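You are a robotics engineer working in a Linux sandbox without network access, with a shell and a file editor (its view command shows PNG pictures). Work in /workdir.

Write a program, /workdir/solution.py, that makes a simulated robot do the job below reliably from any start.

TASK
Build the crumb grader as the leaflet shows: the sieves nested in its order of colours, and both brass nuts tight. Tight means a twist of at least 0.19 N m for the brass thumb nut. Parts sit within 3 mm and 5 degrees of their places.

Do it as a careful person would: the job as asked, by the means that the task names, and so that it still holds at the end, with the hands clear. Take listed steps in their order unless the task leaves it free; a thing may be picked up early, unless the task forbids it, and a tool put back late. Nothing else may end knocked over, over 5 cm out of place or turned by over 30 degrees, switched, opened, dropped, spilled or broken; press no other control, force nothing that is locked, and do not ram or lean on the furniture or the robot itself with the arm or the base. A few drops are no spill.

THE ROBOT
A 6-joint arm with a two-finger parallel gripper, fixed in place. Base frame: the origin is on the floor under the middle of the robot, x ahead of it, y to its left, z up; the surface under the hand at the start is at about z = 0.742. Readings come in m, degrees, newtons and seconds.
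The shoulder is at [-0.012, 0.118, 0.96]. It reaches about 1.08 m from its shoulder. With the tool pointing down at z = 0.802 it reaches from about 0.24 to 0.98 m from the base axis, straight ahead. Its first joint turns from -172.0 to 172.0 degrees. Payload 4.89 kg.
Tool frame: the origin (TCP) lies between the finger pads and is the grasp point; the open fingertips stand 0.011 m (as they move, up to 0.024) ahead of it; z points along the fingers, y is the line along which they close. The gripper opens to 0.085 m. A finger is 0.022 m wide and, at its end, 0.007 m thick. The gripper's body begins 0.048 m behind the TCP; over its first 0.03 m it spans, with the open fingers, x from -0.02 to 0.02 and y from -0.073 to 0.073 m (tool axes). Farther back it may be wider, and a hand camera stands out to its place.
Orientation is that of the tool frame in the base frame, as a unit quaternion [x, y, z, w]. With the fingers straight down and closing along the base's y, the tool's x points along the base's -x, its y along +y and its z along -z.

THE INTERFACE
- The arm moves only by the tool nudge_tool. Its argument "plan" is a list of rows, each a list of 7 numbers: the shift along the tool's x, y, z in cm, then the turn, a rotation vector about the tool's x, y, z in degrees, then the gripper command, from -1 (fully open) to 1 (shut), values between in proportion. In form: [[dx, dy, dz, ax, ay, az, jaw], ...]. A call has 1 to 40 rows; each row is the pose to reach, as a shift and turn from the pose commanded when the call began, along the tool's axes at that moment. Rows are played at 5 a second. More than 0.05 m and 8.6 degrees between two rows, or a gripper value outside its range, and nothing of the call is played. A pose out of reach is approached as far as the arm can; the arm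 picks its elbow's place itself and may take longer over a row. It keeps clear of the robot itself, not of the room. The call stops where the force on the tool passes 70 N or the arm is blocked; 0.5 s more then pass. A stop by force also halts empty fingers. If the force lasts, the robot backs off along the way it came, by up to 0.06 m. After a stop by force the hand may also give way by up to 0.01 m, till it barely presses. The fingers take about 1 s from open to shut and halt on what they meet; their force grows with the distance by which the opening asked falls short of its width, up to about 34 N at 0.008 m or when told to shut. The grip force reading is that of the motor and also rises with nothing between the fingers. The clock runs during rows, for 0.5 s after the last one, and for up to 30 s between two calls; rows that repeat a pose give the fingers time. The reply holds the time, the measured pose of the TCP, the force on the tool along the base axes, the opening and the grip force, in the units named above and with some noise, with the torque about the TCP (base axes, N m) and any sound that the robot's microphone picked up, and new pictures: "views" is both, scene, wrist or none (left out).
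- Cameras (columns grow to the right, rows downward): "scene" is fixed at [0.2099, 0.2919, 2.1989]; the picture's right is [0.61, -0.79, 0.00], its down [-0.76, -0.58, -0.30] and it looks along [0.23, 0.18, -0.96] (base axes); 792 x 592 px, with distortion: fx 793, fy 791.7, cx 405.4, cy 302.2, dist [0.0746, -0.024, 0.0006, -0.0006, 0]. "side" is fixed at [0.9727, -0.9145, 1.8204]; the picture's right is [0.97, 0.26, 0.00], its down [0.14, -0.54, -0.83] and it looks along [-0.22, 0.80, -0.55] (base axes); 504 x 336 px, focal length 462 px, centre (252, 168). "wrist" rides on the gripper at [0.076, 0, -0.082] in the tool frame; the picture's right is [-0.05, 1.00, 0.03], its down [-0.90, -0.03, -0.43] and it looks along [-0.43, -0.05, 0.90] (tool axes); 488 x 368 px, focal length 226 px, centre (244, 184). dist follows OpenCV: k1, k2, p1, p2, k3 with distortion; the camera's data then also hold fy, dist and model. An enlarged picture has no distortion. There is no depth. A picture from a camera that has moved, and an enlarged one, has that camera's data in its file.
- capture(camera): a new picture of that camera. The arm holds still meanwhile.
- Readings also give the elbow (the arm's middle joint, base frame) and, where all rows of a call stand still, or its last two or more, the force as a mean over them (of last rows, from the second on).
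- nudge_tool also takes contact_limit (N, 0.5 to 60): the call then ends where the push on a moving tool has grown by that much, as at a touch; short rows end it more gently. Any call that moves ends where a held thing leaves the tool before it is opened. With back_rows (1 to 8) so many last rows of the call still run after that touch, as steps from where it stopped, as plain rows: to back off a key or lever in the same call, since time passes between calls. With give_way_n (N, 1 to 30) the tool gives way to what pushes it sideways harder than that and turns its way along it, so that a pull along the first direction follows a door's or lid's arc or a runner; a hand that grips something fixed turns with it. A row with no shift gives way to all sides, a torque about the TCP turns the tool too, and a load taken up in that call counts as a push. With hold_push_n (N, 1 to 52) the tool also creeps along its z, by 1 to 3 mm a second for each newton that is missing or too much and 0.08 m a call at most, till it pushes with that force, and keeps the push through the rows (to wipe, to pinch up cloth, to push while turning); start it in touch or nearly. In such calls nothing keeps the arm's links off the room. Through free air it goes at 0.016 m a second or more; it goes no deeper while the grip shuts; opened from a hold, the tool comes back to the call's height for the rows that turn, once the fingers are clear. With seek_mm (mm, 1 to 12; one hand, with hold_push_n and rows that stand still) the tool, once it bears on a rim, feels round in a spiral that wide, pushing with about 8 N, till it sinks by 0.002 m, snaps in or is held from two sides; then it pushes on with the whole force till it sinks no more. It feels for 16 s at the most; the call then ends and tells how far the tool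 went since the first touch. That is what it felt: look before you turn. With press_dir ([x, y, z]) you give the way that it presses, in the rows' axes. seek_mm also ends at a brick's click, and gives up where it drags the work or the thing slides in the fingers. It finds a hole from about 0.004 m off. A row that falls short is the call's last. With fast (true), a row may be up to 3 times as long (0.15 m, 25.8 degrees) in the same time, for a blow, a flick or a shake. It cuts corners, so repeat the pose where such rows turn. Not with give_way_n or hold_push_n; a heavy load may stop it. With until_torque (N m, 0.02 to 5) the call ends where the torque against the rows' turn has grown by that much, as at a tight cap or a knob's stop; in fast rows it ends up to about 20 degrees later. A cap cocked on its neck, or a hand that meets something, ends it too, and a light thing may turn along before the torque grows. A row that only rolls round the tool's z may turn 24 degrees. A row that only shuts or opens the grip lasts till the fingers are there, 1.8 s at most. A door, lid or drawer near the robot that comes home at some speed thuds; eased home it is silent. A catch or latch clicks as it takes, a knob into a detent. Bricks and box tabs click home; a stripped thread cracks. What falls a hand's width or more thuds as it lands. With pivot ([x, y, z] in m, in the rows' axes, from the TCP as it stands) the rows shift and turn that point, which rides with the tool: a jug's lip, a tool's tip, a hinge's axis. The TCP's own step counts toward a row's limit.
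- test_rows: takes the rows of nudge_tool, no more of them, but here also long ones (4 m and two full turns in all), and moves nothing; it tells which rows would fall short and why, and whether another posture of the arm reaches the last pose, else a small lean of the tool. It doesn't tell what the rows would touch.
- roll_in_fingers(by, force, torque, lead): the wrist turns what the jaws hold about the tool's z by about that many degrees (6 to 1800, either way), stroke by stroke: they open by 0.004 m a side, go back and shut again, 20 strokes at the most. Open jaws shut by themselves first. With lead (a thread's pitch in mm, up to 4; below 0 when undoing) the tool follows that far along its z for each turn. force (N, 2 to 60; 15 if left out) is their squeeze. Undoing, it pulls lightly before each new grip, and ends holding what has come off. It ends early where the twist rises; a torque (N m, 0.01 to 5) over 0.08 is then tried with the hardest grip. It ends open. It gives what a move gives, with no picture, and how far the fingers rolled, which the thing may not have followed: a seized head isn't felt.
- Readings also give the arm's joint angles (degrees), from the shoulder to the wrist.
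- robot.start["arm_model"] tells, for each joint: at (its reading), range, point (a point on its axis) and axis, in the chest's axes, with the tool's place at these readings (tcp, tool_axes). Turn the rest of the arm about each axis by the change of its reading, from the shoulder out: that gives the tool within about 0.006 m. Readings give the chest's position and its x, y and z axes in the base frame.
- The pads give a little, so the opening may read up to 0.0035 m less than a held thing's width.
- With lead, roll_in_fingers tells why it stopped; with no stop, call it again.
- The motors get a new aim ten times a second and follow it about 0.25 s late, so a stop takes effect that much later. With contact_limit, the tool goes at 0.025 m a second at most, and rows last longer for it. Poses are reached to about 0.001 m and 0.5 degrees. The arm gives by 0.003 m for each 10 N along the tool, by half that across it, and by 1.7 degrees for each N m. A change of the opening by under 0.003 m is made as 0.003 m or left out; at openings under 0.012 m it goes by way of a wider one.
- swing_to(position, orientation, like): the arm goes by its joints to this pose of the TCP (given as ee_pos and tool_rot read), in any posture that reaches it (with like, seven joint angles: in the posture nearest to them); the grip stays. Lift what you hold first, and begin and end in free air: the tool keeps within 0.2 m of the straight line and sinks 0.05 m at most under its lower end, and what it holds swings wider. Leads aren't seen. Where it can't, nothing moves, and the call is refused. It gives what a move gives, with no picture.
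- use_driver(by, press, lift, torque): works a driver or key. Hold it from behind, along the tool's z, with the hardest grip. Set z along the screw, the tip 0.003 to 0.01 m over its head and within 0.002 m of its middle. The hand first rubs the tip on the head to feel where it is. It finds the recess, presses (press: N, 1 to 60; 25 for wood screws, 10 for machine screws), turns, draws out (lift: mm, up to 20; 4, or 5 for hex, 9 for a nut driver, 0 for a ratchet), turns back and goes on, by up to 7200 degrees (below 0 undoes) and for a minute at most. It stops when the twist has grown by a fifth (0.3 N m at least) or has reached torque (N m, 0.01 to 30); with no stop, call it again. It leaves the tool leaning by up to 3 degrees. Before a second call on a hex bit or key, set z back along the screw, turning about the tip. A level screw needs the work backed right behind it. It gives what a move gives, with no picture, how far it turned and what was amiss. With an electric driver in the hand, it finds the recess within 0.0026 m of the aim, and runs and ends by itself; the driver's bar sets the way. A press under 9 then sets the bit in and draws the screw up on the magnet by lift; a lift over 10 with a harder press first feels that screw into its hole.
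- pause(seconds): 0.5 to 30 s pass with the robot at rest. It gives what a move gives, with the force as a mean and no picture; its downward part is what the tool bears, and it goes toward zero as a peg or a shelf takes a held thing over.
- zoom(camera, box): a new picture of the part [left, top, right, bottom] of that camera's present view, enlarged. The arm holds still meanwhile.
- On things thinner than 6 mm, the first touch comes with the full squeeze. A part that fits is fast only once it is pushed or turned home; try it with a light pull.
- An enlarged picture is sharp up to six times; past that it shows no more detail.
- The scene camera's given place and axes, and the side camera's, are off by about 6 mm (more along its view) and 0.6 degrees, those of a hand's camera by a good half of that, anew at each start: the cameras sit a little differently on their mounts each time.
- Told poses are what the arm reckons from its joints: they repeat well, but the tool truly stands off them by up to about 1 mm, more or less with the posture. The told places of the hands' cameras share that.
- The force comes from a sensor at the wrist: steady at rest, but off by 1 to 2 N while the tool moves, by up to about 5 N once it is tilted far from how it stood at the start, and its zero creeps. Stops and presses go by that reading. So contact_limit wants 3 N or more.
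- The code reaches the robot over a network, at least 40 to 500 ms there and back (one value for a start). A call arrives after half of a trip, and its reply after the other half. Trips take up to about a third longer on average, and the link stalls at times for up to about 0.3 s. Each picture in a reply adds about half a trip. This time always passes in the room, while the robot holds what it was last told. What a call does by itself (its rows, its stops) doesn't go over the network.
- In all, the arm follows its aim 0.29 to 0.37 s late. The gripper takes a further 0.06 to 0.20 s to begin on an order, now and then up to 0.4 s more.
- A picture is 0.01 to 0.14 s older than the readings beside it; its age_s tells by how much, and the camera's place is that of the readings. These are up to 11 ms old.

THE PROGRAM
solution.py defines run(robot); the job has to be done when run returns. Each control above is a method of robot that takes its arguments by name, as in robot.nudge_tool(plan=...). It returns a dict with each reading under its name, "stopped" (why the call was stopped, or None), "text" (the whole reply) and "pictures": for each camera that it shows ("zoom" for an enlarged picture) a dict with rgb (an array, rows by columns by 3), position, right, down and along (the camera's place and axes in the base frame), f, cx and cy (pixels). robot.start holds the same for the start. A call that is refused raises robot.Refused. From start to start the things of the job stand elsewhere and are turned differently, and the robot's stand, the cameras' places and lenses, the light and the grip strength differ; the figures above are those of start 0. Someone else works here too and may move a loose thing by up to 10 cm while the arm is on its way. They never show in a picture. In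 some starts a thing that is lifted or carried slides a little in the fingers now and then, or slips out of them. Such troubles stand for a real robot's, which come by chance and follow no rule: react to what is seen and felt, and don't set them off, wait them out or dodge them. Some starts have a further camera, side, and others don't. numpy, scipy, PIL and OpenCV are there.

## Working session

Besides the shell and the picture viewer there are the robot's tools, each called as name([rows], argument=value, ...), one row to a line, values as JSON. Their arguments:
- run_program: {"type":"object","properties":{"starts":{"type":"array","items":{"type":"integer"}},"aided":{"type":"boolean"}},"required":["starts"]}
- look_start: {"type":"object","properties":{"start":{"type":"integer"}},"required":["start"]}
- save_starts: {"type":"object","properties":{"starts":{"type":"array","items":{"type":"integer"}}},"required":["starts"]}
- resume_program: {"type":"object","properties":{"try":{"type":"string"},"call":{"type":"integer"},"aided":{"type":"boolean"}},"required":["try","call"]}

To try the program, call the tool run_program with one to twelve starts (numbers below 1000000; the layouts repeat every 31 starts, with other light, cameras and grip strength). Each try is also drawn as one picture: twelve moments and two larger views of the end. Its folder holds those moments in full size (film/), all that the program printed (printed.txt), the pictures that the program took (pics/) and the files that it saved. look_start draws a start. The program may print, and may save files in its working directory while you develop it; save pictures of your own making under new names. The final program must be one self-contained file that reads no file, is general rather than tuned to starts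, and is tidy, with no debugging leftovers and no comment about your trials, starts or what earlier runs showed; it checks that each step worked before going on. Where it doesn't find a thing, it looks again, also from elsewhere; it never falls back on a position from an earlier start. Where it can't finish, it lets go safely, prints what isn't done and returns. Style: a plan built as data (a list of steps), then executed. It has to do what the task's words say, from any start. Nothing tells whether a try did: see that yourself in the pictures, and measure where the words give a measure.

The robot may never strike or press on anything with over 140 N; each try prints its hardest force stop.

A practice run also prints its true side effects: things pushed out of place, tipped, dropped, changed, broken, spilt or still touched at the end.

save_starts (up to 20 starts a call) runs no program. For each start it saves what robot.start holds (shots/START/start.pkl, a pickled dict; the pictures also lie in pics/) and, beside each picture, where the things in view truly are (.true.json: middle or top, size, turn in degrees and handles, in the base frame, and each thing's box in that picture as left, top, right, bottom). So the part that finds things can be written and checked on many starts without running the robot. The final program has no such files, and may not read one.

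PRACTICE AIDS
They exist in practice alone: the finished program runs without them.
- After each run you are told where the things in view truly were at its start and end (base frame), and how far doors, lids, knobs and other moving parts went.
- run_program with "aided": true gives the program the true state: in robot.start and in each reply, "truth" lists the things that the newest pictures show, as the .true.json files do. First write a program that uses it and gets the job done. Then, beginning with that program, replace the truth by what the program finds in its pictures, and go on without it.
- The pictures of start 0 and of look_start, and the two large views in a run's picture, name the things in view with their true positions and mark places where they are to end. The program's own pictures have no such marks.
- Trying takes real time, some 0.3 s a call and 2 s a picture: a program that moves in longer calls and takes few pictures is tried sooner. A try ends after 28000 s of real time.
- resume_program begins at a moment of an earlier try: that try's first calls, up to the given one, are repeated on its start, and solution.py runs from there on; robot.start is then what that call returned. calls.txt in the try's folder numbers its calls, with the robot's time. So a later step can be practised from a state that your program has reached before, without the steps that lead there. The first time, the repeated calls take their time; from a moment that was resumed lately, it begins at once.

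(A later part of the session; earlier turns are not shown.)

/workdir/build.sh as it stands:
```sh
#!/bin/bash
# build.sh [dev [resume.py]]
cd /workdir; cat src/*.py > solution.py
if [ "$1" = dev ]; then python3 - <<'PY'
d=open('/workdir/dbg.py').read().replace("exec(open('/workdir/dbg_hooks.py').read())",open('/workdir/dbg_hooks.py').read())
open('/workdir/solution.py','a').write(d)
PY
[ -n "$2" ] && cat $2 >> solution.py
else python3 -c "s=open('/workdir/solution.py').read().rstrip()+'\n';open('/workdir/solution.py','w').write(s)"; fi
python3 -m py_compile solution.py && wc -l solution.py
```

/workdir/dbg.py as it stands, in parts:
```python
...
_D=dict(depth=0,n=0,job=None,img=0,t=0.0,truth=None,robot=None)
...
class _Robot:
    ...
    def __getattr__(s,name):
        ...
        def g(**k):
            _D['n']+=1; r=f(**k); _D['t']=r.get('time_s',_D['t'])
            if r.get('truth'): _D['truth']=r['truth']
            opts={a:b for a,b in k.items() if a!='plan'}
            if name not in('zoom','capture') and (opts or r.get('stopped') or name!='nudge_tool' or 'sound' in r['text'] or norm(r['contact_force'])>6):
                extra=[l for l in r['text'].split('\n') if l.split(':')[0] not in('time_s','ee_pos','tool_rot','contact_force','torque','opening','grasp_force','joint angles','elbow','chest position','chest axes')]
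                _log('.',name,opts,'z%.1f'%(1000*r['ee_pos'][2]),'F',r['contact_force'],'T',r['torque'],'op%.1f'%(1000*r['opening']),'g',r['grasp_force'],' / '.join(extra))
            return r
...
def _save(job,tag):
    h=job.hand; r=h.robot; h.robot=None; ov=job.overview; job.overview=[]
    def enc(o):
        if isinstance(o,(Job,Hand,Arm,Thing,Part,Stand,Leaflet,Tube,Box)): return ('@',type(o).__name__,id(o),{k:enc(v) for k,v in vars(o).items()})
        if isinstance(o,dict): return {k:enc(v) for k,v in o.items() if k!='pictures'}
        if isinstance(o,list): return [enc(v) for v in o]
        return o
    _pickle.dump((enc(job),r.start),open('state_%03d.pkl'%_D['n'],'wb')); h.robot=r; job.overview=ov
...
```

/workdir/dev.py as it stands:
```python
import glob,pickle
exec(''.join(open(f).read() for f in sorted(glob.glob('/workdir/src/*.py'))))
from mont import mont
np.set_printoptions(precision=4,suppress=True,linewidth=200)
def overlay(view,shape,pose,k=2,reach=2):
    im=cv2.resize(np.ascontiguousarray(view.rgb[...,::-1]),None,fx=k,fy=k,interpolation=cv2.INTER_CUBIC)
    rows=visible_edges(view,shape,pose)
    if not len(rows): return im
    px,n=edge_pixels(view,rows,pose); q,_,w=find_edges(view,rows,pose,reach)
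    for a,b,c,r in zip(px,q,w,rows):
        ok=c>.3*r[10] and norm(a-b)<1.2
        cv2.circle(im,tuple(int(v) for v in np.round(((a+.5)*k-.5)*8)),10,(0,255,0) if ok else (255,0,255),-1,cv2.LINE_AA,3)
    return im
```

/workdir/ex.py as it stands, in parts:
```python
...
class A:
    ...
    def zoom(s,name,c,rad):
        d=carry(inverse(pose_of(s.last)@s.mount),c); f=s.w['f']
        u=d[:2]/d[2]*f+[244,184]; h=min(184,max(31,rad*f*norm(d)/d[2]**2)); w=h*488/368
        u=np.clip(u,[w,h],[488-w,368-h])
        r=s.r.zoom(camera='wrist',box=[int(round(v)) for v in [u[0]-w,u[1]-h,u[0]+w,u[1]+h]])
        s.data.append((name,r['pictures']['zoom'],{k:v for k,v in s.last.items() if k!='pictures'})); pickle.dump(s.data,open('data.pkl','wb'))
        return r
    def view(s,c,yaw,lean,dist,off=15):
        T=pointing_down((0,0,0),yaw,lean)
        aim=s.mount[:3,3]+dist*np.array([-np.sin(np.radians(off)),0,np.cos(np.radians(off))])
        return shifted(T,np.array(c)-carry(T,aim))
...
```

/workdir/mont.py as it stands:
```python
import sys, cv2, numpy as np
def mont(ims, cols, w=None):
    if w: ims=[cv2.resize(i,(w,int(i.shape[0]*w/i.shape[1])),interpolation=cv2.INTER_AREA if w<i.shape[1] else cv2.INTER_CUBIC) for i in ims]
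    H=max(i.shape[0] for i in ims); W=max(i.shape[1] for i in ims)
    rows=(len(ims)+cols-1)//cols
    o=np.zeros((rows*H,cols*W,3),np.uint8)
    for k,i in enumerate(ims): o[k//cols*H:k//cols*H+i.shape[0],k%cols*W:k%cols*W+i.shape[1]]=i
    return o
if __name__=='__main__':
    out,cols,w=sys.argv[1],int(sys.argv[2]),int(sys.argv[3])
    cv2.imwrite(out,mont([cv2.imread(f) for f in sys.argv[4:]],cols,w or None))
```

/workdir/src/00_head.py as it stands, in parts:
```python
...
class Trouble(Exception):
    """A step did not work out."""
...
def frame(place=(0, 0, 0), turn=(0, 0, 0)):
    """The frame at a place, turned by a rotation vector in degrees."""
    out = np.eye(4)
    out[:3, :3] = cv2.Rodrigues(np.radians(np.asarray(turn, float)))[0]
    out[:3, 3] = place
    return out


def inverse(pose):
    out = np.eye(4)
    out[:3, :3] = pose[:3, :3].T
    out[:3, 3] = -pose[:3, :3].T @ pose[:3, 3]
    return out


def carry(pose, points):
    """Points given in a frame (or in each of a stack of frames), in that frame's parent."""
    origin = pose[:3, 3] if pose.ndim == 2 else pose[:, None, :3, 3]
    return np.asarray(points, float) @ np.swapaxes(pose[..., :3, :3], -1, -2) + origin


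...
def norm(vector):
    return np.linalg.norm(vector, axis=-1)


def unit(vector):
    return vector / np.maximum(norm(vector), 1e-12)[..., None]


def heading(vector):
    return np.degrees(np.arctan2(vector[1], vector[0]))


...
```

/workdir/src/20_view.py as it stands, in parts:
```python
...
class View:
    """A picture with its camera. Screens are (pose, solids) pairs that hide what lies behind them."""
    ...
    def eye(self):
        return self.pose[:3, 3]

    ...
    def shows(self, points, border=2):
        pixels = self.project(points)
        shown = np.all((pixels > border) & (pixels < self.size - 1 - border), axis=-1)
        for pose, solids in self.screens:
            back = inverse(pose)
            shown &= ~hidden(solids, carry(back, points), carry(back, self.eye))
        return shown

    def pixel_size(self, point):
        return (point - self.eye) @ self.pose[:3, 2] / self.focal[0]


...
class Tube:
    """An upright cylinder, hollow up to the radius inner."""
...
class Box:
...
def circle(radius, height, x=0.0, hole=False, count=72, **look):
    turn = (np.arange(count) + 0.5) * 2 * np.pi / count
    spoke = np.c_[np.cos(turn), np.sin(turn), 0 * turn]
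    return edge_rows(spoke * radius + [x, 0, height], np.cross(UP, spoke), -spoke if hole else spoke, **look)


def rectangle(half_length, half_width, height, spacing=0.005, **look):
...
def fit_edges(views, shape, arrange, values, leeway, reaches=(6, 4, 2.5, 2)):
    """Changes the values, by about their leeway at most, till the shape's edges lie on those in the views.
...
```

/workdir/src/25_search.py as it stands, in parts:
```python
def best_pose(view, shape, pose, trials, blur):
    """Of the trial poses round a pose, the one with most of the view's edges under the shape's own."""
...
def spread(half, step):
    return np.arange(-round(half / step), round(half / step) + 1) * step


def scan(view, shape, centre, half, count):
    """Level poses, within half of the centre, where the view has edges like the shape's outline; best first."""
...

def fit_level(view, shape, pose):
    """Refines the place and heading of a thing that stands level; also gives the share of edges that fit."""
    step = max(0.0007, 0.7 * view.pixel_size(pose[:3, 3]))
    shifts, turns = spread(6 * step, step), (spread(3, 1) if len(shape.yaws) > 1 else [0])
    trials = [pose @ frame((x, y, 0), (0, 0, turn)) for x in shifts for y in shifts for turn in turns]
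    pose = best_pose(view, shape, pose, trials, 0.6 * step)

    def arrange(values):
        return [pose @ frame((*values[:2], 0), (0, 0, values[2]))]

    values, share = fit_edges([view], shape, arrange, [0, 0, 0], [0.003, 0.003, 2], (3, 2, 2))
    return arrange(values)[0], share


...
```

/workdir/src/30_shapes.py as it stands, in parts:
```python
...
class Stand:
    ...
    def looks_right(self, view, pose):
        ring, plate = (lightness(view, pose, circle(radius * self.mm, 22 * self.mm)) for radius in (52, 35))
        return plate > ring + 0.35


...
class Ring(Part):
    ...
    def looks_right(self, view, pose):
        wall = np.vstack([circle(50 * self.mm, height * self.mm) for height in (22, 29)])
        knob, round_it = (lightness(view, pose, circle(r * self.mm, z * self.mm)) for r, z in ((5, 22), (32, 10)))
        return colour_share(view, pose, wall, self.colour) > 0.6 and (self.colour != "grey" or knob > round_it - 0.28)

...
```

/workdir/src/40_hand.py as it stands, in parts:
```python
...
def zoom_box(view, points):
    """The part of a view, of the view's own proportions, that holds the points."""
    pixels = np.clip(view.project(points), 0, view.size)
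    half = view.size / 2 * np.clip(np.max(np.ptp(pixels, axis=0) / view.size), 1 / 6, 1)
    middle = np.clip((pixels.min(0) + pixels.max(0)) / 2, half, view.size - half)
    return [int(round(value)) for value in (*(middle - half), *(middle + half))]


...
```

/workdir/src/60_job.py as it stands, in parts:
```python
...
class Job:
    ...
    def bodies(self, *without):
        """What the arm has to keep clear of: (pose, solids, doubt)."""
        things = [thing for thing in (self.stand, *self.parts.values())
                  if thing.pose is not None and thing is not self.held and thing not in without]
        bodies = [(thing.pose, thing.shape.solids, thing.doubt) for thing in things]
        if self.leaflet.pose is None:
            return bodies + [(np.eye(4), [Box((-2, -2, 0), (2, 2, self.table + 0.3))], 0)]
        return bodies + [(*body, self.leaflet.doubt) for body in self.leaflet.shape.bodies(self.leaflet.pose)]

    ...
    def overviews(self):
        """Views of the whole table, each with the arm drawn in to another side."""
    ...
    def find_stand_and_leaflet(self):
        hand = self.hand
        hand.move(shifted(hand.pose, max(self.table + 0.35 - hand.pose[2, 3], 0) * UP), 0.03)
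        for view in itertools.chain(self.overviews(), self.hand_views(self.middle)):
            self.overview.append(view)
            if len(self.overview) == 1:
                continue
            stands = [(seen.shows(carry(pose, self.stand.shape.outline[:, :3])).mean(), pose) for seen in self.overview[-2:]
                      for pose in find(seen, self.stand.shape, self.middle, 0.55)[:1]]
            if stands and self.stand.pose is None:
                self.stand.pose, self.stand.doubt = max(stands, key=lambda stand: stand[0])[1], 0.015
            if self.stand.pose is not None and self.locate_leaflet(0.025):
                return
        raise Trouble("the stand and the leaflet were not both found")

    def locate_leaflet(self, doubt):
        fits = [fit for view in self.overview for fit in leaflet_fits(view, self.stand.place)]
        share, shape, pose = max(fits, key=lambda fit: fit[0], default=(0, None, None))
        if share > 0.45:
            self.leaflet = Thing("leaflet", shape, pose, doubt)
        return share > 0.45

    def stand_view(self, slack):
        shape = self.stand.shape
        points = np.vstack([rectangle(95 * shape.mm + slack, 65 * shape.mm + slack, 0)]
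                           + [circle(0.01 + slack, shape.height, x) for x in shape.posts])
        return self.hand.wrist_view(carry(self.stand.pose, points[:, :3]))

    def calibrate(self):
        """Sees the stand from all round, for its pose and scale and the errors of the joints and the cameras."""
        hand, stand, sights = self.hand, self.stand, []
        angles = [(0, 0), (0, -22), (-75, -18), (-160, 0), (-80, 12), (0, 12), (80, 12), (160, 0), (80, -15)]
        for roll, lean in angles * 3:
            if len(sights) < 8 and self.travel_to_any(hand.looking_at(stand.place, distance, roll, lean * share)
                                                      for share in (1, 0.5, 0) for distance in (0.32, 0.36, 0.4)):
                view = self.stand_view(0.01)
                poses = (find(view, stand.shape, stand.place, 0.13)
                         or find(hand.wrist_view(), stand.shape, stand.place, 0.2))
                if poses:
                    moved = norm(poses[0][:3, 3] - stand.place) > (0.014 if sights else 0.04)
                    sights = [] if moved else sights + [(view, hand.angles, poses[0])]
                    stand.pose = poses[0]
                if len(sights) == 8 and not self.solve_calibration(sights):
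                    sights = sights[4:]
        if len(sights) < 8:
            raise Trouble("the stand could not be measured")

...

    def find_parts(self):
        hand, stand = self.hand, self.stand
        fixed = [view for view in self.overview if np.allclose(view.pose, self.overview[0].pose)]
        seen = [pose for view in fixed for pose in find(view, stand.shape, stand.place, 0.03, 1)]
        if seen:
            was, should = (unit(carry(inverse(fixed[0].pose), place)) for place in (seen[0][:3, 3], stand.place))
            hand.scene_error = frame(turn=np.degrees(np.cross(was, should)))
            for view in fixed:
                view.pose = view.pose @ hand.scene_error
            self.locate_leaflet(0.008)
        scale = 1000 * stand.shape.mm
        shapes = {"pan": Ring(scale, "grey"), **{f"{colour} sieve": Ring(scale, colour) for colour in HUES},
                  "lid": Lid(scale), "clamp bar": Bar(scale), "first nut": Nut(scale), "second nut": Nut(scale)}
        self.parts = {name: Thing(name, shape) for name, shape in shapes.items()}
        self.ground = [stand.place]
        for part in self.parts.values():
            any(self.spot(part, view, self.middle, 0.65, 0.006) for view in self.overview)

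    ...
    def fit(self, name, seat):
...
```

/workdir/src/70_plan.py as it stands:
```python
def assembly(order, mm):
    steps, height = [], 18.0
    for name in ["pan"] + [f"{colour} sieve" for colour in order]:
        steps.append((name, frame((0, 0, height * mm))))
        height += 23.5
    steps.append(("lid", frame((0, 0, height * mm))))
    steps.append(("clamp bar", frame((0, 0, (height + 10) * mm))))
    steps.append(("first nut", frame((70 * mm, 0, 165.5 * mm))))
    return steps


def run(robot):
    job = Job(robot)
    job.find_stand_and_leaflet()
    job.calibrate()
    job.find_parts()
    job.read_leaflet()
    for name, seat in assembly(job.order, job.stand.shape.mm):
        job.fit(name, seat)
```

run_program(starts=[0], aided=true)

```text
start 0: the program ran to its end; ended at 2 s after 1 calls; force stops 0; side effects: none; picture: runs/008_start0/film.png
truly, at the start (base frame, m): sieve stand middle [0.518, 0.572, 0.823], turned -55.0 degrees; bottom pan middle [0.229, 0.663, 0.757], turned 61.0 degrees; blue sieve middle [0.499, 0.925, 0.757], turned -63.0 degrees; green sieve middle [0.717, 0.24, 0.757], turned -102.0 degrees; yellow sieve middle [0.241, 0.862, 0.757], turned 37.0 degrees; red sieve middle [0.638, 0.418, 0.757], turned 160.0 degrees; sieve lid middle [0.867, 0.42, 0.758], turned 39.0 degrees; clamp bar middle [0.445, 0.763, 0.747], turned -40.0 degrees; brass thumb nut middle [0.729, 0.516, 0.751], turned 47.0 degrees; brass thumb nut middle [0.95, 0.17, 0.751], turned -11.0 degrees
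truly, at the end (base frame, m): sieve stand middle [0.518, 0.572, 0.823], turned -55.0 degrees; bottom pan middle [0.229, 0.663, 0.757], turned 61.0 degrees; blue sieve middle [0.499, 0.925, 0.757], turned -63.0 degrees; green sieve middle [0.717, 0.24, 0.757], turned -102.0 degrees; yellow sieve middle [0.241, 0.862, 0.757], turned 37.0 degrees; red sieve middle [0.638, 0.418, 0.757], turned 160.0 degrees; sieve lid middle [0.867, 0.42, 0.758], turned 39.0 degrees; clamp bar middle [0.445, 0.763, 0.747], turned -40.0 degrees; brass thumb nut middle [0.729, 0.516, 0.751], turned 47.0 degrees; brass thumb nut middle [0.95, 0.17, 0.751], turned -11.0 degrees
   0    0.0 find_stand_and_leaflet()
   1    1.8 !! find_stand_and_leaflet() the stand and the leaflet were not both found
Traceback (most recent call last):
  File "solution.py", line 1536, in run
    else: _run(robot)
          ~~~~^^^^^^^
  File "solution.py", line 1418, in run
    job.find_stand_and_leaflet()
    ~~~~~~~~~~~~~~~~~~~~~~~~~~^^
  File "solution.py", line 1472, in g
    try: r=f(self,*a,**k)
           ~^^^^^^^^^^^^^
  File "solution.py", line 1141, in find_stand_and_leaflet
    raise Trouble("the stand and the leaflet were not both found")
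<run_path>.Trouble: the stand and the leaflet were not both found
   1    1.8 END cpu 1
```

```bash
cd /workdir && python3 - <<'EOF'
f='src/60_job.py'; s=open(f).read()
s=s.replace("""[(np.eye(4), [Box((-2, -2, 0), (2, 2, self.table + 0.3))], 0)]""","""[(frame(self.hand.arm.base * [1, 1, 0]), [Tube(2, 0, self.table + 0.3, 0.28)], 0)]""")
open(f,'w').write(s)
EOF
./build.sh dev
```

```text
1538 solution.py
```

run_program(starts=[0], aided=true)

```text
start 0: the program ran to its end; ended at 157 s after 86 calls; force stops 0; side effects: none; picture: runs/009_start0/film.png
truly, at the start (base frame, m): sieve stand middle [0.518, 0.572, 0.823], turned -55.0 degrees; bottom pan middle [0.229, 0.663, 0.757], turned 61.0 degrees; blue sieve middle [0.499, 0.925, 0.757], turned -63.0 degrees; green sieve middle [0.717, 0.24, 0.757], turned -102.0 degrees; yellow sieve middle [0.241, 0.862, 0.757], turned 37.0 degrees; red sieve middle [0.638, 0.418, 0.757], turned 160.0 degrees; sieve lid middle [0.867, 0.42, 0.758], turned 39.0 degrees; clamp bar middle [0.445, 0.763, 0.747], turned -40.0 degrees; brass thumb nut middle [0.729, 0.516, 0.751], turned 47.0 degrees; brass thumb nut middle [0.95, 0.17, 0.751], turned -11.0 degrees
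truly, at the end (base frame, m): sieve stand middle [0.518, 0.572, 0.823], turned -55.0 degrees; bottom pan middle [0.229, 0.663, 0.757], turned 61.0 degrees; blue sieve middle [0.499, 0.925, 0.757], turned -63.0 degrees; green sieve middle [0.717, 0.24, 0.757], turned -102.0 degrees; yellow sieve middle [0.241, 0.862, 0.757], turned 37.0 degrees; red sieve middle [0.638, 0.418, 0.757], turned 160.0 degrees; sieve lid middle [0.867, 0.42, 0.758], turned 39.0 degrees; clamp bar middle [0.445, 0.763, 0.747], turned -40.0 degrees; brass thumb nut middle [0.729, 0.516, 0.751], turned 47.0 degrees; brass thumb nut middle [0.95, 0.17, 0.751], turned -11.0 degrees; grader leaflet middle [0.727, 0.751, 0.874], turned -42.0 degrees
   0    0.0 find_stand_and_leaflet()
   5    7.7   locate_leaflet(0.0250) -> True [633.4 693.3 742.0|yaw-42.1 tilt0.0] cpu0.8
   5    7.7 calibrate()
  86  155.2 !! calibrate() the stand could not be measured
Traceback (most recent call last):
  File "solution.py", line 1536, in run
    else: _run(robot)
          ~~~~^^^^^^^
  File "solution.py", line 1419, in run
    job.calibrate()
    ~~~~~~~~~~~~~^^
  File "solution.py", line 1472, in g
    try: r=f(self,*a,**k)
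           ~^^^^^^^^^^^^^
  File "solution.py", line 1173, in calibrate
    raise Trouble("the stand could not be measured")
<run_path>.Trouble: the stand could not be measured
  86  155.2 END cpu 26
```

```bash
cd /workdir && ls runs/009_start0/pics | head -20; head -c 1500 runs/009_start0/calls.txt; python3 mont.py v/a.png 4 300 $(ls runs/009_start0/pics/*.png | sed -n 4,15p)
```

```text
000_scene.json
000_scene.png
000_side.json
000_side.png
000_wrist.json
000_wrist.png
003_scene.json
003_scene.png
005_scene.json
005_scene.png
008_zoom.json
008_zoom.png
009_wrist.json
009_wrist.png
011_zoom.json
011_zoom.png
012_wrist.json
012_wrist.png
015_zoom.json
015_zoom.png
1 1.8 s nudge_tool
2 4.8 s nudge_tool
3 5.1 s capture
4 7.7 s nudge_tool
5 8.0 s capture
6 14.4 s nudge_tool
7 14.7 s zoom
8 15.4 s capture
9 18.3 s nudge_tool
10 18.6 s zoom
11 19.3 s capture
12 23.7 s nudge_tool
13 24.0 s zoom
14 24.8 s capture
15 29.5 s nudge_tool
16 29.7 s zoom
17 30.4 s capture
18 34.8 s nudge_tool
19 35.1 s zoom
20 35.8 s capture
21 40.3 s nudge_tool
22 40.6 s zoom
23 41.4 s capture
24 45.8 s nudge_tool
25 46.1 s zoom
26 46.9 s capture
27 51.4 s nudge_tool
28 51.8 s zoom
29 52.6 s capture
30 57.2 s nudge_tool
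31 57.4 s zoom
32 58.3 s capture
33 62.7 s nudge_tool
34 63.0 s zoom
35 63.7 s capture
36 66.6 s nudge_tool
37 66.8 s zoom
38 67.5 s capture
39 72.1 s nudge_tool
40 72.3 s zoom
41 73.2 s capture
42 77.8 s nudge_tool
43 78.1 s zoom
44 78.9 s capture
45 83.3 s nudge_tool
46 83.6 s zoom
47 84.4 s capture
48 88.9 s nudge_tool
49 89.1 s zoom
50 90.0 s capture
51 94.5 s nudge_tool
52 94.8 s zoom
53 95.6 s capture
54 100.2 s nudge_tool
55 100.5 s zoom
56 101.4 s capture
57 106.0 s nudge_tool
58 106.4 s zoom
59 107.1 s capture
60 111.7 s nudge_tool
61 111.9 s zoom
62 112.7 s capture
63 115.7 s nudge_tool
64 115.9 s zoom
65 116.7 s capture
66 121.2 s nudge_tool
67 121.6 s zoom
68 122.4 s capture
69 127.0 s nudge_tool
70 127.3 s zoom
71 128.2 s capture
72 132.7 s nudge_tool
73 133.0 s zoom
74 133.8 s capture
75 138.2 s nudge_tool
76 138.6 s zoom
77 139.4 s capture
78 143.9 s nudge_tool
79 144.2 s zoom
80 145.0 s capture
81 149.6 s nudge_tool
82 149.8 s zoom
```

View /workdir/v/a.png

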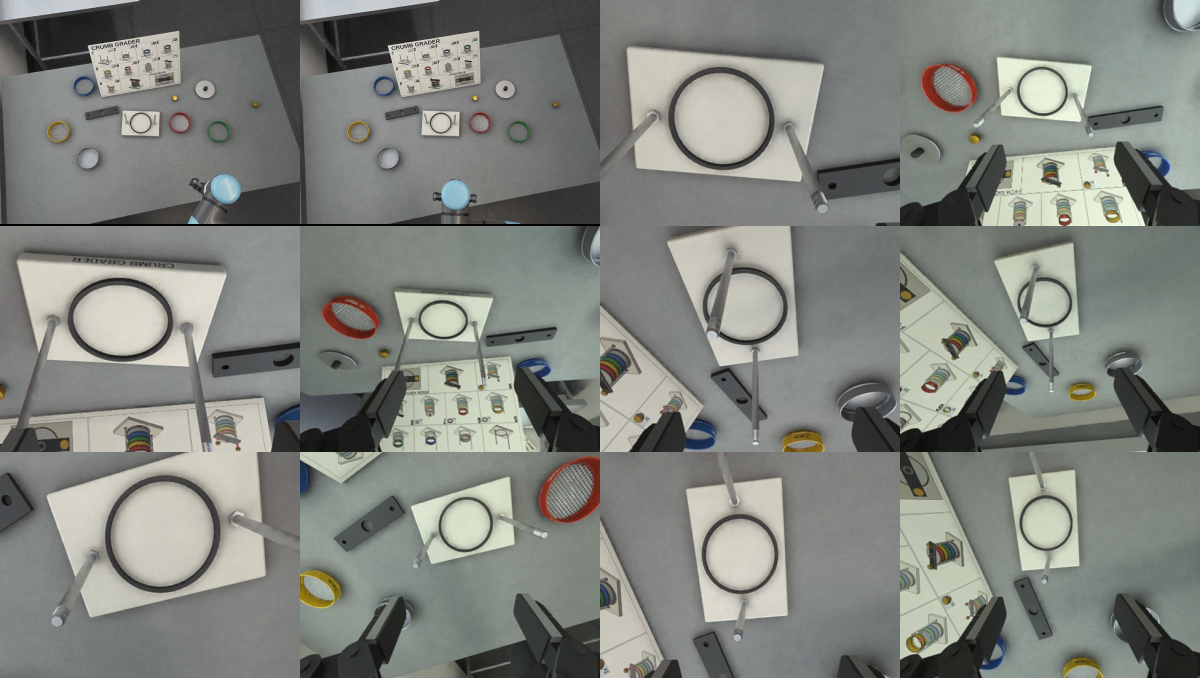

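```bash
cd /workdir && python3 - <<'EOF'
f='src/25_search.py'; s=open(f).read()
a=s.index("def fit_level"); b=s.index("HUES =")
s=s[:a]+'''def fit_level(view, shape, pose, stretch=0.0):
    """Refines the place and heading of a thing that stands level; also gives the share of edges that fit.

    The stretch is the share by which it may look larger or smaller than its shape says.
    """
    step = max(0.0007, 0.7 * view.pixel_size(pose[:3, 3]))
    shifts, turns = spread(6 * step, step), (spread(3, 1) if len(shape.yaws) > 1 else [0])
    for size_step in (0.015, 1)[stretch == 0:]:
        trials = [pose @ frame((x, y, 0), (0, 0, turn)) @ scaled(size) for x in shifts for y in shifts
                  for size in 1 + spread(stretch, size_step) for turn in (turns if size_step == 1 else [0])]
        pose = best_pose(view, shape, pose, trials, 0.6 * step)

    def arrange(values):
        return [pose @ frame((*values[:2], 0), (0, 0, values[2])) @ scaled(1 + values[3])]

    values, share = fit_edges([view], shape, arrange, np.zeros(4), [0.003, 0.003, 2, stretch + 1e-5], (3, 2, 2))
    pose = arrange(values)[0]
    return pose @ scaled(1 / norm(pose[:3, 0])), share


def find(view, shape, centre, half, count=3, stretch=0.0):
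    """The poses at which the view shows such a thing standing on the level of the centre; best first."""
    fits = [fit_level(view, shape, pose, stretch) for pose in scan(view, shape, np.asarray(centre), half, count)]
    poses = []
    for pose, share in sorted(fits, key=lambda fit: -fit[1]):
        whole = view.shows(carry(pose, shape.outline[:, :3])).mean() > 0.55
        new = all(norm(pose[:3, 3] - other[:3, 3]) > shape.radius for other in poses)
        if share > 0.66 and whole and new and shape.looks_right(view, pose):
            poses.append(pose)
    return poses


'''+s[b:]
open(f,'w').write(s)
f='src/00_head.py'; s=open(f).read()
s=s.replace('''def inverse(pose):''','''def scaled(size):
    return np.diag([size, size, size, 1.0])


def inverse(pose):''')
open(f,'w').write(s)
import re
for f in ('src/30_shapes.py','src/60_job.py'):
    s=open(f).read()
    s=re.sub(r'np\.diag\(\[(.+?)\] \* 3 \+ \[1\]\)',r'scaled(\1)',s)
    s=s.replace("stand.place, 0.13)","stand.place, 0.13, 1, 0.08)").replace("stand.place, 0.2))","stand.place, 0.2, 2, 0.08))")
    open(f,'w').write(s)
EOF
cat >> dev.py <<'EOF'
import json
def loadpic(path):
    j=json.load(open(path[:-4]+'.json')); j['rgb']=cv2.imread(path)[...,::-1].copy(); return j
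EOF
cat runs/009_start0/pics/008_zoom.json; cat > /tmp/t.py <<'EOF'
from dev import *
import time
for f in sorted(glob.glob('runs/009_start0/pics/*zoom.png'))[:9]:
    v=View(loadpic(f)); sh=Stand(.96)
    for z in (.732,.742,.752):
        t=time.time(); c=np.array([.518,.572,z]); p=scan(v,sh,c,.13,1)[0]; P,s=fit_level(v,sh,p,.08); print(P[:2,3],'%.1f %.2f %.2f'%(heading(P[:3,0]),s,fit_level(v,sh,p)[1]),end=' | ')
    print('%.1f'%(time.time()-t))
EOF
export OPENBLAS_NUM_THREADS=1; PYTHONPATH=. python3 /tmp/t.py
```

```text
{"position": [0.432, 0.531, 1.0524], "right": [-0.6422, 0.7661, -0.0265], "down": [0.6815, 0.5863, 0.4381], "along": [0.3511, 0.2633, -0.8986], "f": 470.8, "cx": 223.2, "cy": 266.1, "age_s": 0.033}Traceback (most recent call last):
  File "/tmp/t.py", line 1, in <module>
    from dev import *
  File "/workdir/dev.py", line 2, in <module>
    exec(''.join(open(f).read() for f in sorted(glob.glob('/workdir/src/*.py'))))
    ~~~~^^^^^^^^^^^^^^^^^^^^^^^^^^^^^^^^^^^^^^^^^^^^^^^^^^^^^^^^^^^^^^^^^^^^^^^^^
  File "<string>", line 7, in <module>
ModuleNotFoundError: No module named 'cv2'
```

```bash
cd /workdir && mv /tmp/t.py t_tmp.py; export OPENBLAS_NUM_THREADS=1; python3 t_tmp.py
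```

```text
[0.5218 0.574 ] 125.5 0.98 0.29 | [0.519  0.5727] 125.5 0.98 0.43 | [0.5162 0.5713] 125.5 0.98 0.50 | 0.5
[0.5262 0.5774] 125.5 0.98 0.30 | [0.5197 0.5729] 125.5 0.98 0.46 | [0.5131 0.5684] 125.5 0.98 0.71 | 0.5
[0.5167 0.578 ] 125.2 0.98 0.33 | [0.5185 0.5729] 125.2 0.98 0.58 | [0.5203 0.5678] 125.2 0.98 0.92 | 0.5
[0.5168 0.5711] 125.5 0.96 0.34 | [0.5181 0.5725] 125.5 0.96 0.54 | [0.5194 0.5738] 125.5 0.96 0.52 | 0.5
[0.5191 0.5729] 125.4 0.98 0.38 | [0.5183 0.573 ] 125.4 0.98 0.48 | [0.5176 0.573 ] 125.4 0.98 0.65 | 0.5
[0.5201 0.5725] 125.4 0.98 0.34 | [0.5189 0.5726] 125.4 0.98 0.43 | [0.5177 0.5727] 125.4 0.98 0.54 | 0.5
[0.5201 0.5714] 125.3 0.98 0.37 | [0.5188 0.572 ] 125.3 0.98 0.45 | [0.5176 0.5725] 125.3 0.98 0.71 | 0.5
[0.5181 0.5694] 125.4 0.97 0.32 | [0.5183 0.572 ] 125.4 0.98 0.47 | [0.5185 0.5746] 125.4 0.98 0.46 | 0.6
[0.5246 0.568 ] 125.1 0.99 0.36 | [0.5189 0.5718] 125.2 0.98 0.60 | [0.5136 0.5755] 125.1 0.99 0.91 | 0.4
```

```bash
cd /workdir && cat > t_tmp.py <<'EOF'
from dev import *
v=View(loadpic('runs/009_start0/pics/009_wrist.png')); z=View(loadpic('runs/009_start0/pics/008_zoom.png')); print(v.size,z.size,v.focal)
sh=Stand(.96)
for n in (3,5):
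  sv=View(loadpic('runs/009_start0/pics/00%d_scene.png'%n)); P=find(sv,sh,np.array([.5,.5,.742]),.55); print([(p[:3,3],heading(p[:3,0])) for p in P])
pts=np.vstack([rectangle(95*sh.mm+.01,65*sh.mm+.01,0)]+[circle(.02,sh.height,x) for x in sh.posts])
print(zoom_box(v,carry(P[0],pts[:,:3])))
EOF
export OPENBLAS_NUM_THREADS=1; python3 t_tmp.py
```

```text
[488 368] [488 368] [226.4 226.4]
[(array([0.4886, 0.5837, 0.742 ]), np.float64(126.64120966110318))]
[(array([0.4886, 0.5837, 0.742 ]), np.float64(126.55313150939668))]
[137, 56, 372, 233]
```

```bash
cd /workdir && python3 - <<'EOF'
f='src/60_job.py'; s=open(f).read()
s=s.replace("max(stands, key=lambda stand: stand[0])[1], 0.015","max(stands, key=lambda stand: stand[0])[1], 0.03")
s=s.replace("self.locate_leaflet(0.025)","self.locate_leaflet(0.045)")
s=s.replace("view = self.stand_view(0.01)","view = self.stand_view(0.008 if sights else 0.04)")
s=s.replace("> (0.014 if sights else 0.04)","> (0.025 if sights else 0.06)")
s=s.replace("find(seen, self.stand.shape, self.middle, 0.55)[:1]","find(seen, self.stand.shape, self.middle, 0.55, 3, 0.08)[:1]")
a=s.index("    def find_parts"); b=s.index("        scale = 1000 * stand.shape.mm")
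s=s[:a]+'''    def align_scene(self):
        """Corrects the scene camera by where it sees the measured stand."""
        hand, stand = self.hand, self.stand
        self.overview = list(itertools.islice(self.overviews(), 2))
        marks = stand.shape.outline[:, :3]
        for view in sorted(self.overview, key=lambda view: -view.shows(carry(stand.pose, marks)).mean()):
            for pose in find(view, stand.shape, stand.place, 0.1, 1, 0.02):
                seen, true = (unit(carry(inverse(view.pose) @ either, marks)) for either in (pose, stand.pose))
                change = frame(turn=Rotation.align_vectors(true, seen)[0].as_rotvec(degrees=True))
                hand.scene_error = hand.scene_error @ change
                for each in self.overview:
                    each.pose = each.pose @ change
                return self.locate_leaflet(0.008)
        raise Trouble("the scene camera does not show the stand where it was measured")

    def find_parts(self):
        stand = self.stand
'''+s[b:]
open(f,'w').write(s)
f='src/70_plan.py'; s=open(f).read()
s=s.replace("    job.find_parts()","    job.align_scene()\n    job.find_parts()")
open(f,'w').write(s)
EOF
./build.sh dev
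```

```text
1556 solution.py
```

run_program(starts=[0], aided=true)

```text
start 0: the program ran to its end; ended at 364 s after 168 calls; force stops 0; side effects: none; picture: runs/010_start0/film.png
truly, at the start (base frame, m): sieve stand middle [0.518, 0.572, 0.823], turned -55.0 degrees; bottom pan middle [0.229, 0.663, 0.757], turned 61.0 degrees; blue sieve middle [0.499, 0.925, 0.757], turned -63.0 degrees; green sieve middle [0.717, 0.24, 0.757], turned -102.0 degrees; yellow sieve middle [0.241, 0.862, 0.757], turned 37.0 degrees; red sieve middle [0.638, 0.418, 0.757], turned 160.0 degrees; sieve lid middle [0.867, 0.42, 0.758], turned 39.0 degrees; clamp bar middle [0.445, 0.763, 0.747], turned -40.0 degrees; brass thumb nut middle [0.729, 0.516, 0.751], turned 47.0 degrees; brass thumb nut middle [0.95, 0.17, 0.751], turned -11.0 degrees
truly, at the end (base frame, m): sieve stand middle [0.518, 0.572, 0.823], turned -55.0 degrees; bottom pan middle [0.518, 0.573, 0.775], turned 117.0 degrees; blue sieve middle [0.518, 0.572, 0.798], turned -87.0 degrees; green sieve middle [0.518, 0.572, 0.822], turned -78.0 degrees; yellow sieve middle [0.518, 0.572, 0.845], turned 2.0 degrees; red sieve middle [0.518, 0.572, 0.869], turned 176.0 degrees; sieve lid middle [0.518, 0.572, 0.893], turned 55.0 degrees; clamp bar middle [0.452, 0.771, 0.747], turned -39.0 degrees; brass thumb nut middle [0.729, 0.516, 0.751], turned 47.0 degrees; brass thumb nut middle [0.95, 0.17, 0.751], turned -11.0 degrees; grader leaflet middle [0.727, 0.751, 0.874], turned -42.0 degrees
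341.5   take(clamp bar)
 157  343.8     best_grasp(clamp bar) -> [443.4 763.2 767.1|yaw-39.1 tilt0.0] room 34.8 cpu0.2
 159  347.9     spot(clamp bar,View,[0.4434 0.7632 0.7422],0.0250,0.0010) -> True [444.5 763.5 742.2|yaw140.5 tilt0.0]ERR [-0.5  0.5  0.1] truetilt 0 yaw -40.0 cpu0.3
 159  347.9     best_grasp(clamp bar) -> [444.5 763.5 767.1|yaw-39.5 tilt0.0] room 33.8 cpu0.2
 162  354.1     settle([444.5 763.5 802.1|yaw-39.5 tilt0.0]) -> None miss [-0.5  0.2  0.2] cpu0.0
 163  356.9       . nudge_tool {'contact_limit': 5} z766.7 F [0.3, -0.2, 1.2] T [0.0, 0.02, 0.01] op56.0 g 0.0 joints allow a turn about the tool's z of: [260.0, -80.0]
 163  356.9     feel([444.5 763.5 767.1|yaw-39.5 tilt0.0],5) -> 0.0008  cpu0.0
 165  359.9     settle([444.5 763.5 767.1|yaw-39.5 tilt0.0]) -> None miss [-0.2 -0.3 -0.3] cpu0.0
 167  361.9       fit_loose share 0.99
 167  361.9     measure_grip() -> None grip[0.2 0.3 23.4|yaw179.9 tilt0.2] op37.1 ERR [-0.2  0.4  1.4] truetilt 0 yaw -40.0 cpu0.0
 168  364.1     . nudge_tool {} z812.5 F [-0.2, -0.3, 0.5] T [0.06, -0.02, -0.03] op15.9 g 1.1 joints allow a turn about the tool's z of: [260.0, -80.0] / stopped in row 6: the held thing left the tool; the commanded pose is now the measured one
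 168  364.1   !! take(clamp bar) stopped in row 6: the held thing left the tool; the commanded pose is now the measured one
 168  364.1 !! fit(clamp bar,[0.0 0.0 143.1|yaw0.0 tilt0.0]) stopped in row 6: the held thing left the tool; the commanded pose is now the measured one
Traceback (most recent call last):
  File "solution.py", line 1554, in run
    else: _run(robot)
          ~~~~^^^^^^^
  File "solution.py", line 1441, in run
    job.fit(name, seat)
    ~~~~~~~^^^^^^^^^^^^
  File "solution.py", line 1523, in g
    _save(self,name); _log('SAVED before',name); return f(self,*a)
                                                        ~^^^^^^^^^
  File "solution.py", line 1490, in g
    try: r=f(self,*a,**k)
           ~^^^^^^^^^^^^^
  File "solution.py", line 1412, in fit
    self.take(part)
    ~~~~~~~~~^^^^^^
  File "solution.py", line 1490, in g
    try: r=f(self,*a,**k)
           ~^^^^^^^^^^^^^
  File "solution.py", line 1337, in take
    hand.move(shifted(hand.pose, LIFT * UP), 0.01)
    ~~~~~~~~~^^^^^^^^^^^^^^^^^^^^^^^^^^^^^^^^^^^^^
  File "solution.py", line 836, in move
    raise Trouble(stopped)
<run_path>.Trouble: stopped in row 6: the held thing left the tool; the commanded pose is now the measured one
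 168  364.1 END cpu 33
```

```bash
cd /workdir && sed -i "s/'elbow','chest position'/'elbow',\"joints allow a turn about the tool's z of\",'chest position'/" dbg.py; grep -v "settle\|best_grasp\|feel(\|let_go\|take(\|put(" runs/010_start0/printed.txt | sed 's/joints allow.*//; s/View,\[[^]]*\],//; s/truetilt/tt/; s/nudge_tool//' | head -92 | cut -c1-170
```

```text
   0    0.0 find_stand_and_leaflet()
   5    7.6   locate_leaflet(0.0450) -> True [633.4 693.3 742.0|yaw-42.1 tilt0.0] cpu0.9
   5    7.6 calibrate()
  21   47.2   solve_calibration(list) -> True [517.3 572.5 742.2|yaw125.4 tilt0.0] s0.984 ERR [-0.7  0.5  1.1] tt 0 yaw -55.0 cpu0.4
  25   59.5 locate_leaflet(0.0080) -> True [662.6 683.0 742.2|yaw-41.3 tilt0.2] cpu0.5
  25   59.5 find_parts()
  25   59.5   spot(pan,0.6500,0.0060) -> True [227.7 660.3 742.2|yaw0.0 tilt0.0]ERR [-1.3 -2.7  0.3] tt 0 yaw 61.0 cpu0.8
  25   59.5   spot(red sieve,0.6500,0.0060) -> True [638.6 418.7 742.2|yaw0.0 tilt0.0]ERR [0.6 0.7 0.3] tt 0 yaw 160.0 cpu0.8
  25   59.5   spot(yellow sieve,0.6500,0.0060) -> True [238.5 858.9 742.2|yaw0.0 tilt0.0]ERR [-2.5 -3.1  0.3] tt 0 yaw 37.0 cpu0.7
  25   59.5   spot(green sieve,0.6500,0.0060) -> True [718.3 240.8 742.2|yaw0.0 tilt0.0]ERR [1.3 0.8 0.3] tt 0 yaw -102.0 cpu0.8
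  25   59.5   spot(blue sieve,0.6500,0.0060) -> True [495.3 924.2 742.2|yaw0.0 tilt0.0]ERR [-3.7 -0.8  0.3] tt 0 yaw -63.0 cpu0.8
  25   59.5   spot(lid,0.6500,0.0060) -> True [868.9 422.6 742.2|yaw-0.0 tilt0.0]ERR [1.9 2.6 0. ] tt 0 yaw 39.0 cpu0.6
  25   59.5   spot(clamp bar,0.6500,0.0060) -> True [443.4 763.2 742.2|yaw140.9 tilt0.0]ERR [-1.6  0.2  0.1] tt 0 yaw -40.0 cpu2.1
  25   59.5   spot(first nut,0.6500,0.0060) -> True [729.5 518.3 742.2|yaw0.0 tilt0.0]ERR [0.5 2.3 0.6] tt 0 yaw 47.0 cpu0.9
  25   59.5   spot(second nut,0.6500,0.0060) -> True [954.2 172.8 742.2|yaw0.0 tilt0.0]ERR [4.2 2.8 0.6] tt 0 yaw -11.0 cpu0.8
  26   59.5 read_leaflet() -> None ['blue', 'green', 'yellow', 'red'] cpu0.1
  26   59.5 SAVED before fit
  26   59.5 fit(pan,[0.0 0.0 17.7|yaw0.0 tilt0.0])
  29   75.7     spot(pan,0.0250,0.0010) -> True [228.1 662.8 742.2|yaw-0.0 tilt0.0]ERR [-0.9 -0.2  0.3] tt 0 yaw 61.0 cpu0.1
  33   85.4       .  {'contact_limit': 5} z779.5 F [-0.2, -0.4, 0.9] T [0.05, -0.04, 0.01] op21.5 g 0.0 
  37   90.4       fit_loose share 0.84
  37   90.4     measure_grip() -> None grip[-0.4 49.0 37.2|yaw-120.0 tilt0.6] op4.1 ERR [-0.6  0.7  0.6] tt 0 yaw 62.0 cpu0.0
  38   93.2   SAVED before put
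  40   98.3       fit_loose share 0.64
  40   98.3     measure_grip() -> None grip[0.2 47.2 42.1|yaw-120.0 tilt1.6] op4.1 ERR [-0.2  0.7  2.4] tt 1 yaw 117.0 cpu0.9
  42  101.3       fit_loose share 0.90
  42  101.3     measure_grip() -> None grip[-0.0 47.9 42.8|yaw-120.0 tilt1.0] op4.1 ERR [-0.7 -0.3  1.6] tt 1 yaw 117.0 cpu0.0
  46  109.1       .  {'contact_limit': 4} z803.7 F [-0.5, -0.4, 0.6] T [0.04, -0.07, 0.0] op4.1 g 31.0 
  48  113.2 SAVED before fit
  48  113.2 fit(blue sieve,[0.0 0.0 40.8|yaw0.0 tilt0.0])
  51  120.0     spot(blue sieve,0.0250,0.0010) -> True [498.0 924.9 742.2|yaw-0.0 tilt0.0]ERR [-1.  -0.1  0.3] tt 0 yaw -63.0 cpu0.1
  57  132.4       .  {'contact_limit': 5} z779.5 F [-0.2, 0.2, 0.8] T [-0.04, -0.03, -0.02] op22.0 g 0.2 
  60  135.9       fit_loose share 0.95
  60  135.9     measure_grip() -> None grip[0.1 -48.6 38.4|yaw-44.6 tilt0.6] op4.1 ERR [-0.5  0.5  0.3] tt 16 yaw -62.0 cpu0.0
  61  138.6   SAVED before put
  63  148.9       fit_loose share 0.96
  63  148.9     measure_grip() -> None grip[0.2 -48.7 38.1|yaw-44.6 tilt0.5] op4.1 ERR [0.2 0.1 0.7] tt 1 yaw -87.0 cpu0.0
  65  151.0       fit_loose share 0.93
  65  151.0     measure_grip() -> None grip[0.3 -48.4 37.9|yaw-44.6 tilt0.5] op4.1 ERR [0.  0.4 0.7] tt 0 yaw -87.0 cpu0.0
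  67  156.0       .  {'contact_limit': 4} z822.4 F [-0.6, -0.2, 0.8] T [0.04, -0.07, 0.0] op4.1 g 30.2 
  69  159.9 SAVED before fit
  69  159.9 fit(green sieve,[0.0 0.0 63.9|yaw0.0 tilt0.0])
  72  167.3     spot(green sieve,0.0250,0.0010) -> True [715.9 240.1 742.2|yaw-0.0 tilt0.0]ERR [-1.1  0.1  0.3] tt 0 yaw -102.0 cpu0.1
  77  178.8       .  {'contact_limit': 5} z780.1 F [-0.1, -0.1, 0.4] T [0.02, -0.01, -0.01] op22.3 g 0.0 
  81  183.8       fit_loose share 0.97
  81  183.8     measure_grip() -> None grip[0.5 -48.6 35.9|yaw-105.2 tilt0.3] op4.1 ERR [-0.2  0.4  0.8] tt 0 yaw -103.0 cpu0.3
  82  186.8   SAVED before put
  84  195.5       fit_loose share 0.91
  84  195.5     measure_grip() -> None grip[0.2 -48.6 35.8|yaw-105.2 tilt0.3] op4.1 ERR [ 0.  -0.2  1.1] tt 0 yaw -78.0 cpu0.0
  86  197.7       fit_loose share 0.93
  86  197.7     measure_grip() -> None grip[0.3 -48.5 36.2|yaw-105.2 tilt0.3] op4.1 ERR [ 0.2 -0.1  1.1] tt 0 yaw -78.0 cpu0.0
  89  204.1       .  {'contact_limit': 4} z843.8 F [-0.1, 0.1, 0.5] T [-0.02, 0.02, 0.0] op4.1 g 29.8 
  91  208.2 SAVED before fit
  91  208.2 fit(yellow sieve,[0.0 0.0 87.1|yaw0.0 tilt0.0])
  94  215.5     spot(yellow sieve,0.0250,0.0010) -> True [240.7 862.1 742.2|yaw-0.0 tilt0.0]ERR [-0.3  0.1  0.3] tt 0 yaw 37.0 cpu0.1
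  99  226.3       .  {'contact_limit': 5} z779.5 F [0.0, 0.0, 0.3] T [0.01, -0.02, -0.01] op21.5 g 0.0 
 105  234.4       fit_loose share 0.97
 105  234.4     measure_grip() -> None grip[0.3 -48.7 36.8|yaw-60.0 tilt0.4] op3.5 ERR [-0.7 -0.1  1.1] tt 0 yaw 36.0 cpu0.0
 106  237.2   SAVED before put
 108  245.6       fit_loose share 0.90
 108  245.6     measure_grip() -> None grip[0.5 -48.5 37.0|yaw-60.0 tilt0.4] op3.5 ERR [0.1 0.1 0.4] tt 0 yaw 2.0 cpu0.0
 110  247.8       fit_loose share 0.87
 110  247.8     measure_grip() -> None grip[0.6 -48.6 37.2|yaw-60.0 tilt0.3] op3.5 ERR [-0.8  0.3  1.1] tt 0 yaw 2.0 cpu0.0
 113  254.2       .  {'contact_limit': 4} z868.3 F [0.0, -0.4, 0.6] T [0.07, 0.0, 0.0] op3.5 g 30.3 
 115  258.2 SAVED before fit
 115  258.2 fit(red sieve,[0.0 0.0 110.2|yaw0.0 tilt0.0])
 118  264.5     spot(red sieve,0.0250,0.0010) -> True [637.2 417.9 742.2|yaw-0.0 tilt0.0]ERR [-0.8 -0.1  0.3] tt 0 yaw 160.0 cpu0.1
 125  278.1       .  {'contact_limit': 5} z779.7 F [-0.4, -0.4, 0.6] T [0.07, -0.06, 0.0] op22.3 g 0.1 
 128  281.7       fit_loose share 0.88
 128  281.7     measure_grip() -> None grip[0.2 49.2 36.9|yaw-120.1 tilt0.7] op2.9 ERR [-0.7  0.5  0.3] tt 0 yaw 161.0 cpu0.0
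 129  284.5   SAVED before put
 131  291.1       fit_loose share 0.92
 131  291.1     measure_grip() -> None grip[0.0 48.7 36.7|yaw-120.1 tilt0.4] op2.9 ERR [-0.9  0.5  1.3] tt 1 yaw 176.0 cpu0.0
 133  293.3       fit_loose share 0.94
 133  293.3     measure_grip() -> None grip[0.4 48.5 36.6|yaw-120.1 tilt0.3] op2.9 ERR [-0.4  0.4  0.5] tt 1 yaw 176.0 cpu0.0
 135  298.0       .  {'contact_limit': 4} z891.2 F [-0.6, 0.2, 1.1] T [-0.02, -0.08, -0.02] op2.9 g 29.1 
 137  302.1 SAVED before fit
 137  302.1 fit(lid,[0.0 0.0 133.3|yaw0.0 tilt0.0])
 140  308.1     spot(lid,0.0250,0.0010) -> True [866.5 420.3 742.2|yaw-0.0 tilt0.0]ERR [-0.5  0.3  0. ] tt 0 yaw 39.0 cpu0.1
 144  317.2       .  {'contact_limit': 5} z780.7 F [-0.3, -0.2, 0.9] T [0.02, -0.03, 0.02] op40.3 g 0.0 
 147  320.8       fit_loose share 0.98
 147  320.8     measure_grip() -> None grip[-0.6 0.2 37.6|yaw-135.1 tilt0.4] op20.3 ERR [-0.9  0.7  1. ] tt 0 yaw 39.0 cpu0.0
 148  323.6   SAVED before put
 150  330.5       fit_loose share 1.00
 150  330.5     measure_grip() -> None grip[-0.3 0.2 37.4|yaw-135.1 tilt0.4] op20.3 ERR [-0.9  0.5  1.6] tt 0 yaw 54.0 cpu0.0
 152  332.6       fit_loose share 0.98
 152  332.6     measure_grip() -> None grip[-0.7 0.1 37.6|yaw-135.1 tilt0.3] op20.3 ERR [-0.7  0.7  1.5] tt 0 yaw 54.0 cpu0.0
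 154  337.2       .  {'contact_limit': 4} z915.7 F [-0.2, 0.3, 0.8] T [-0.04, -0.03, 0.0] op20.3 g 33.7 
 156  341.5 SAVED before fit
 156  341.5 fit(clamp bar,[0.0 0.0 143.1|yaw0.0 tilt0.0])
 159  347.9     spot(clamp bar,0.0250,0.0010) -> True [444.5 763.5 742.2|yaw140.5 tilt0.0]ERR [-0.5  0.5  0.1] tt 0 yaw -40.0 cpu0.3
 163  356.9       .  {'contact_limit': 5} z766.7 F [0.3, -0.2, 1.2] T [0.0, 0.02, 0.01] op56.0 g 0.0 
```

```bash
cd /workdir && ls runs/010_start0/*.pkl | tail -3; cat > r1.py <<'EOF'
RESUME='/workdir/runs/010_start0/state_156.pkl'
def resumed(job):
    _D['n']=168
    steps=assembly(job.order,job.stand.shape.mm)
    for n,s in steps[-2:]: job.fit(n,s)
    _save(job,'x')
EOF
./build.sh dev r1.py
```

```text
runs/010_start0/state_137.pkl
runs/010_start0/state_148.pkl
runs/010_start0/state_156.pkl
1562 solution.py
```

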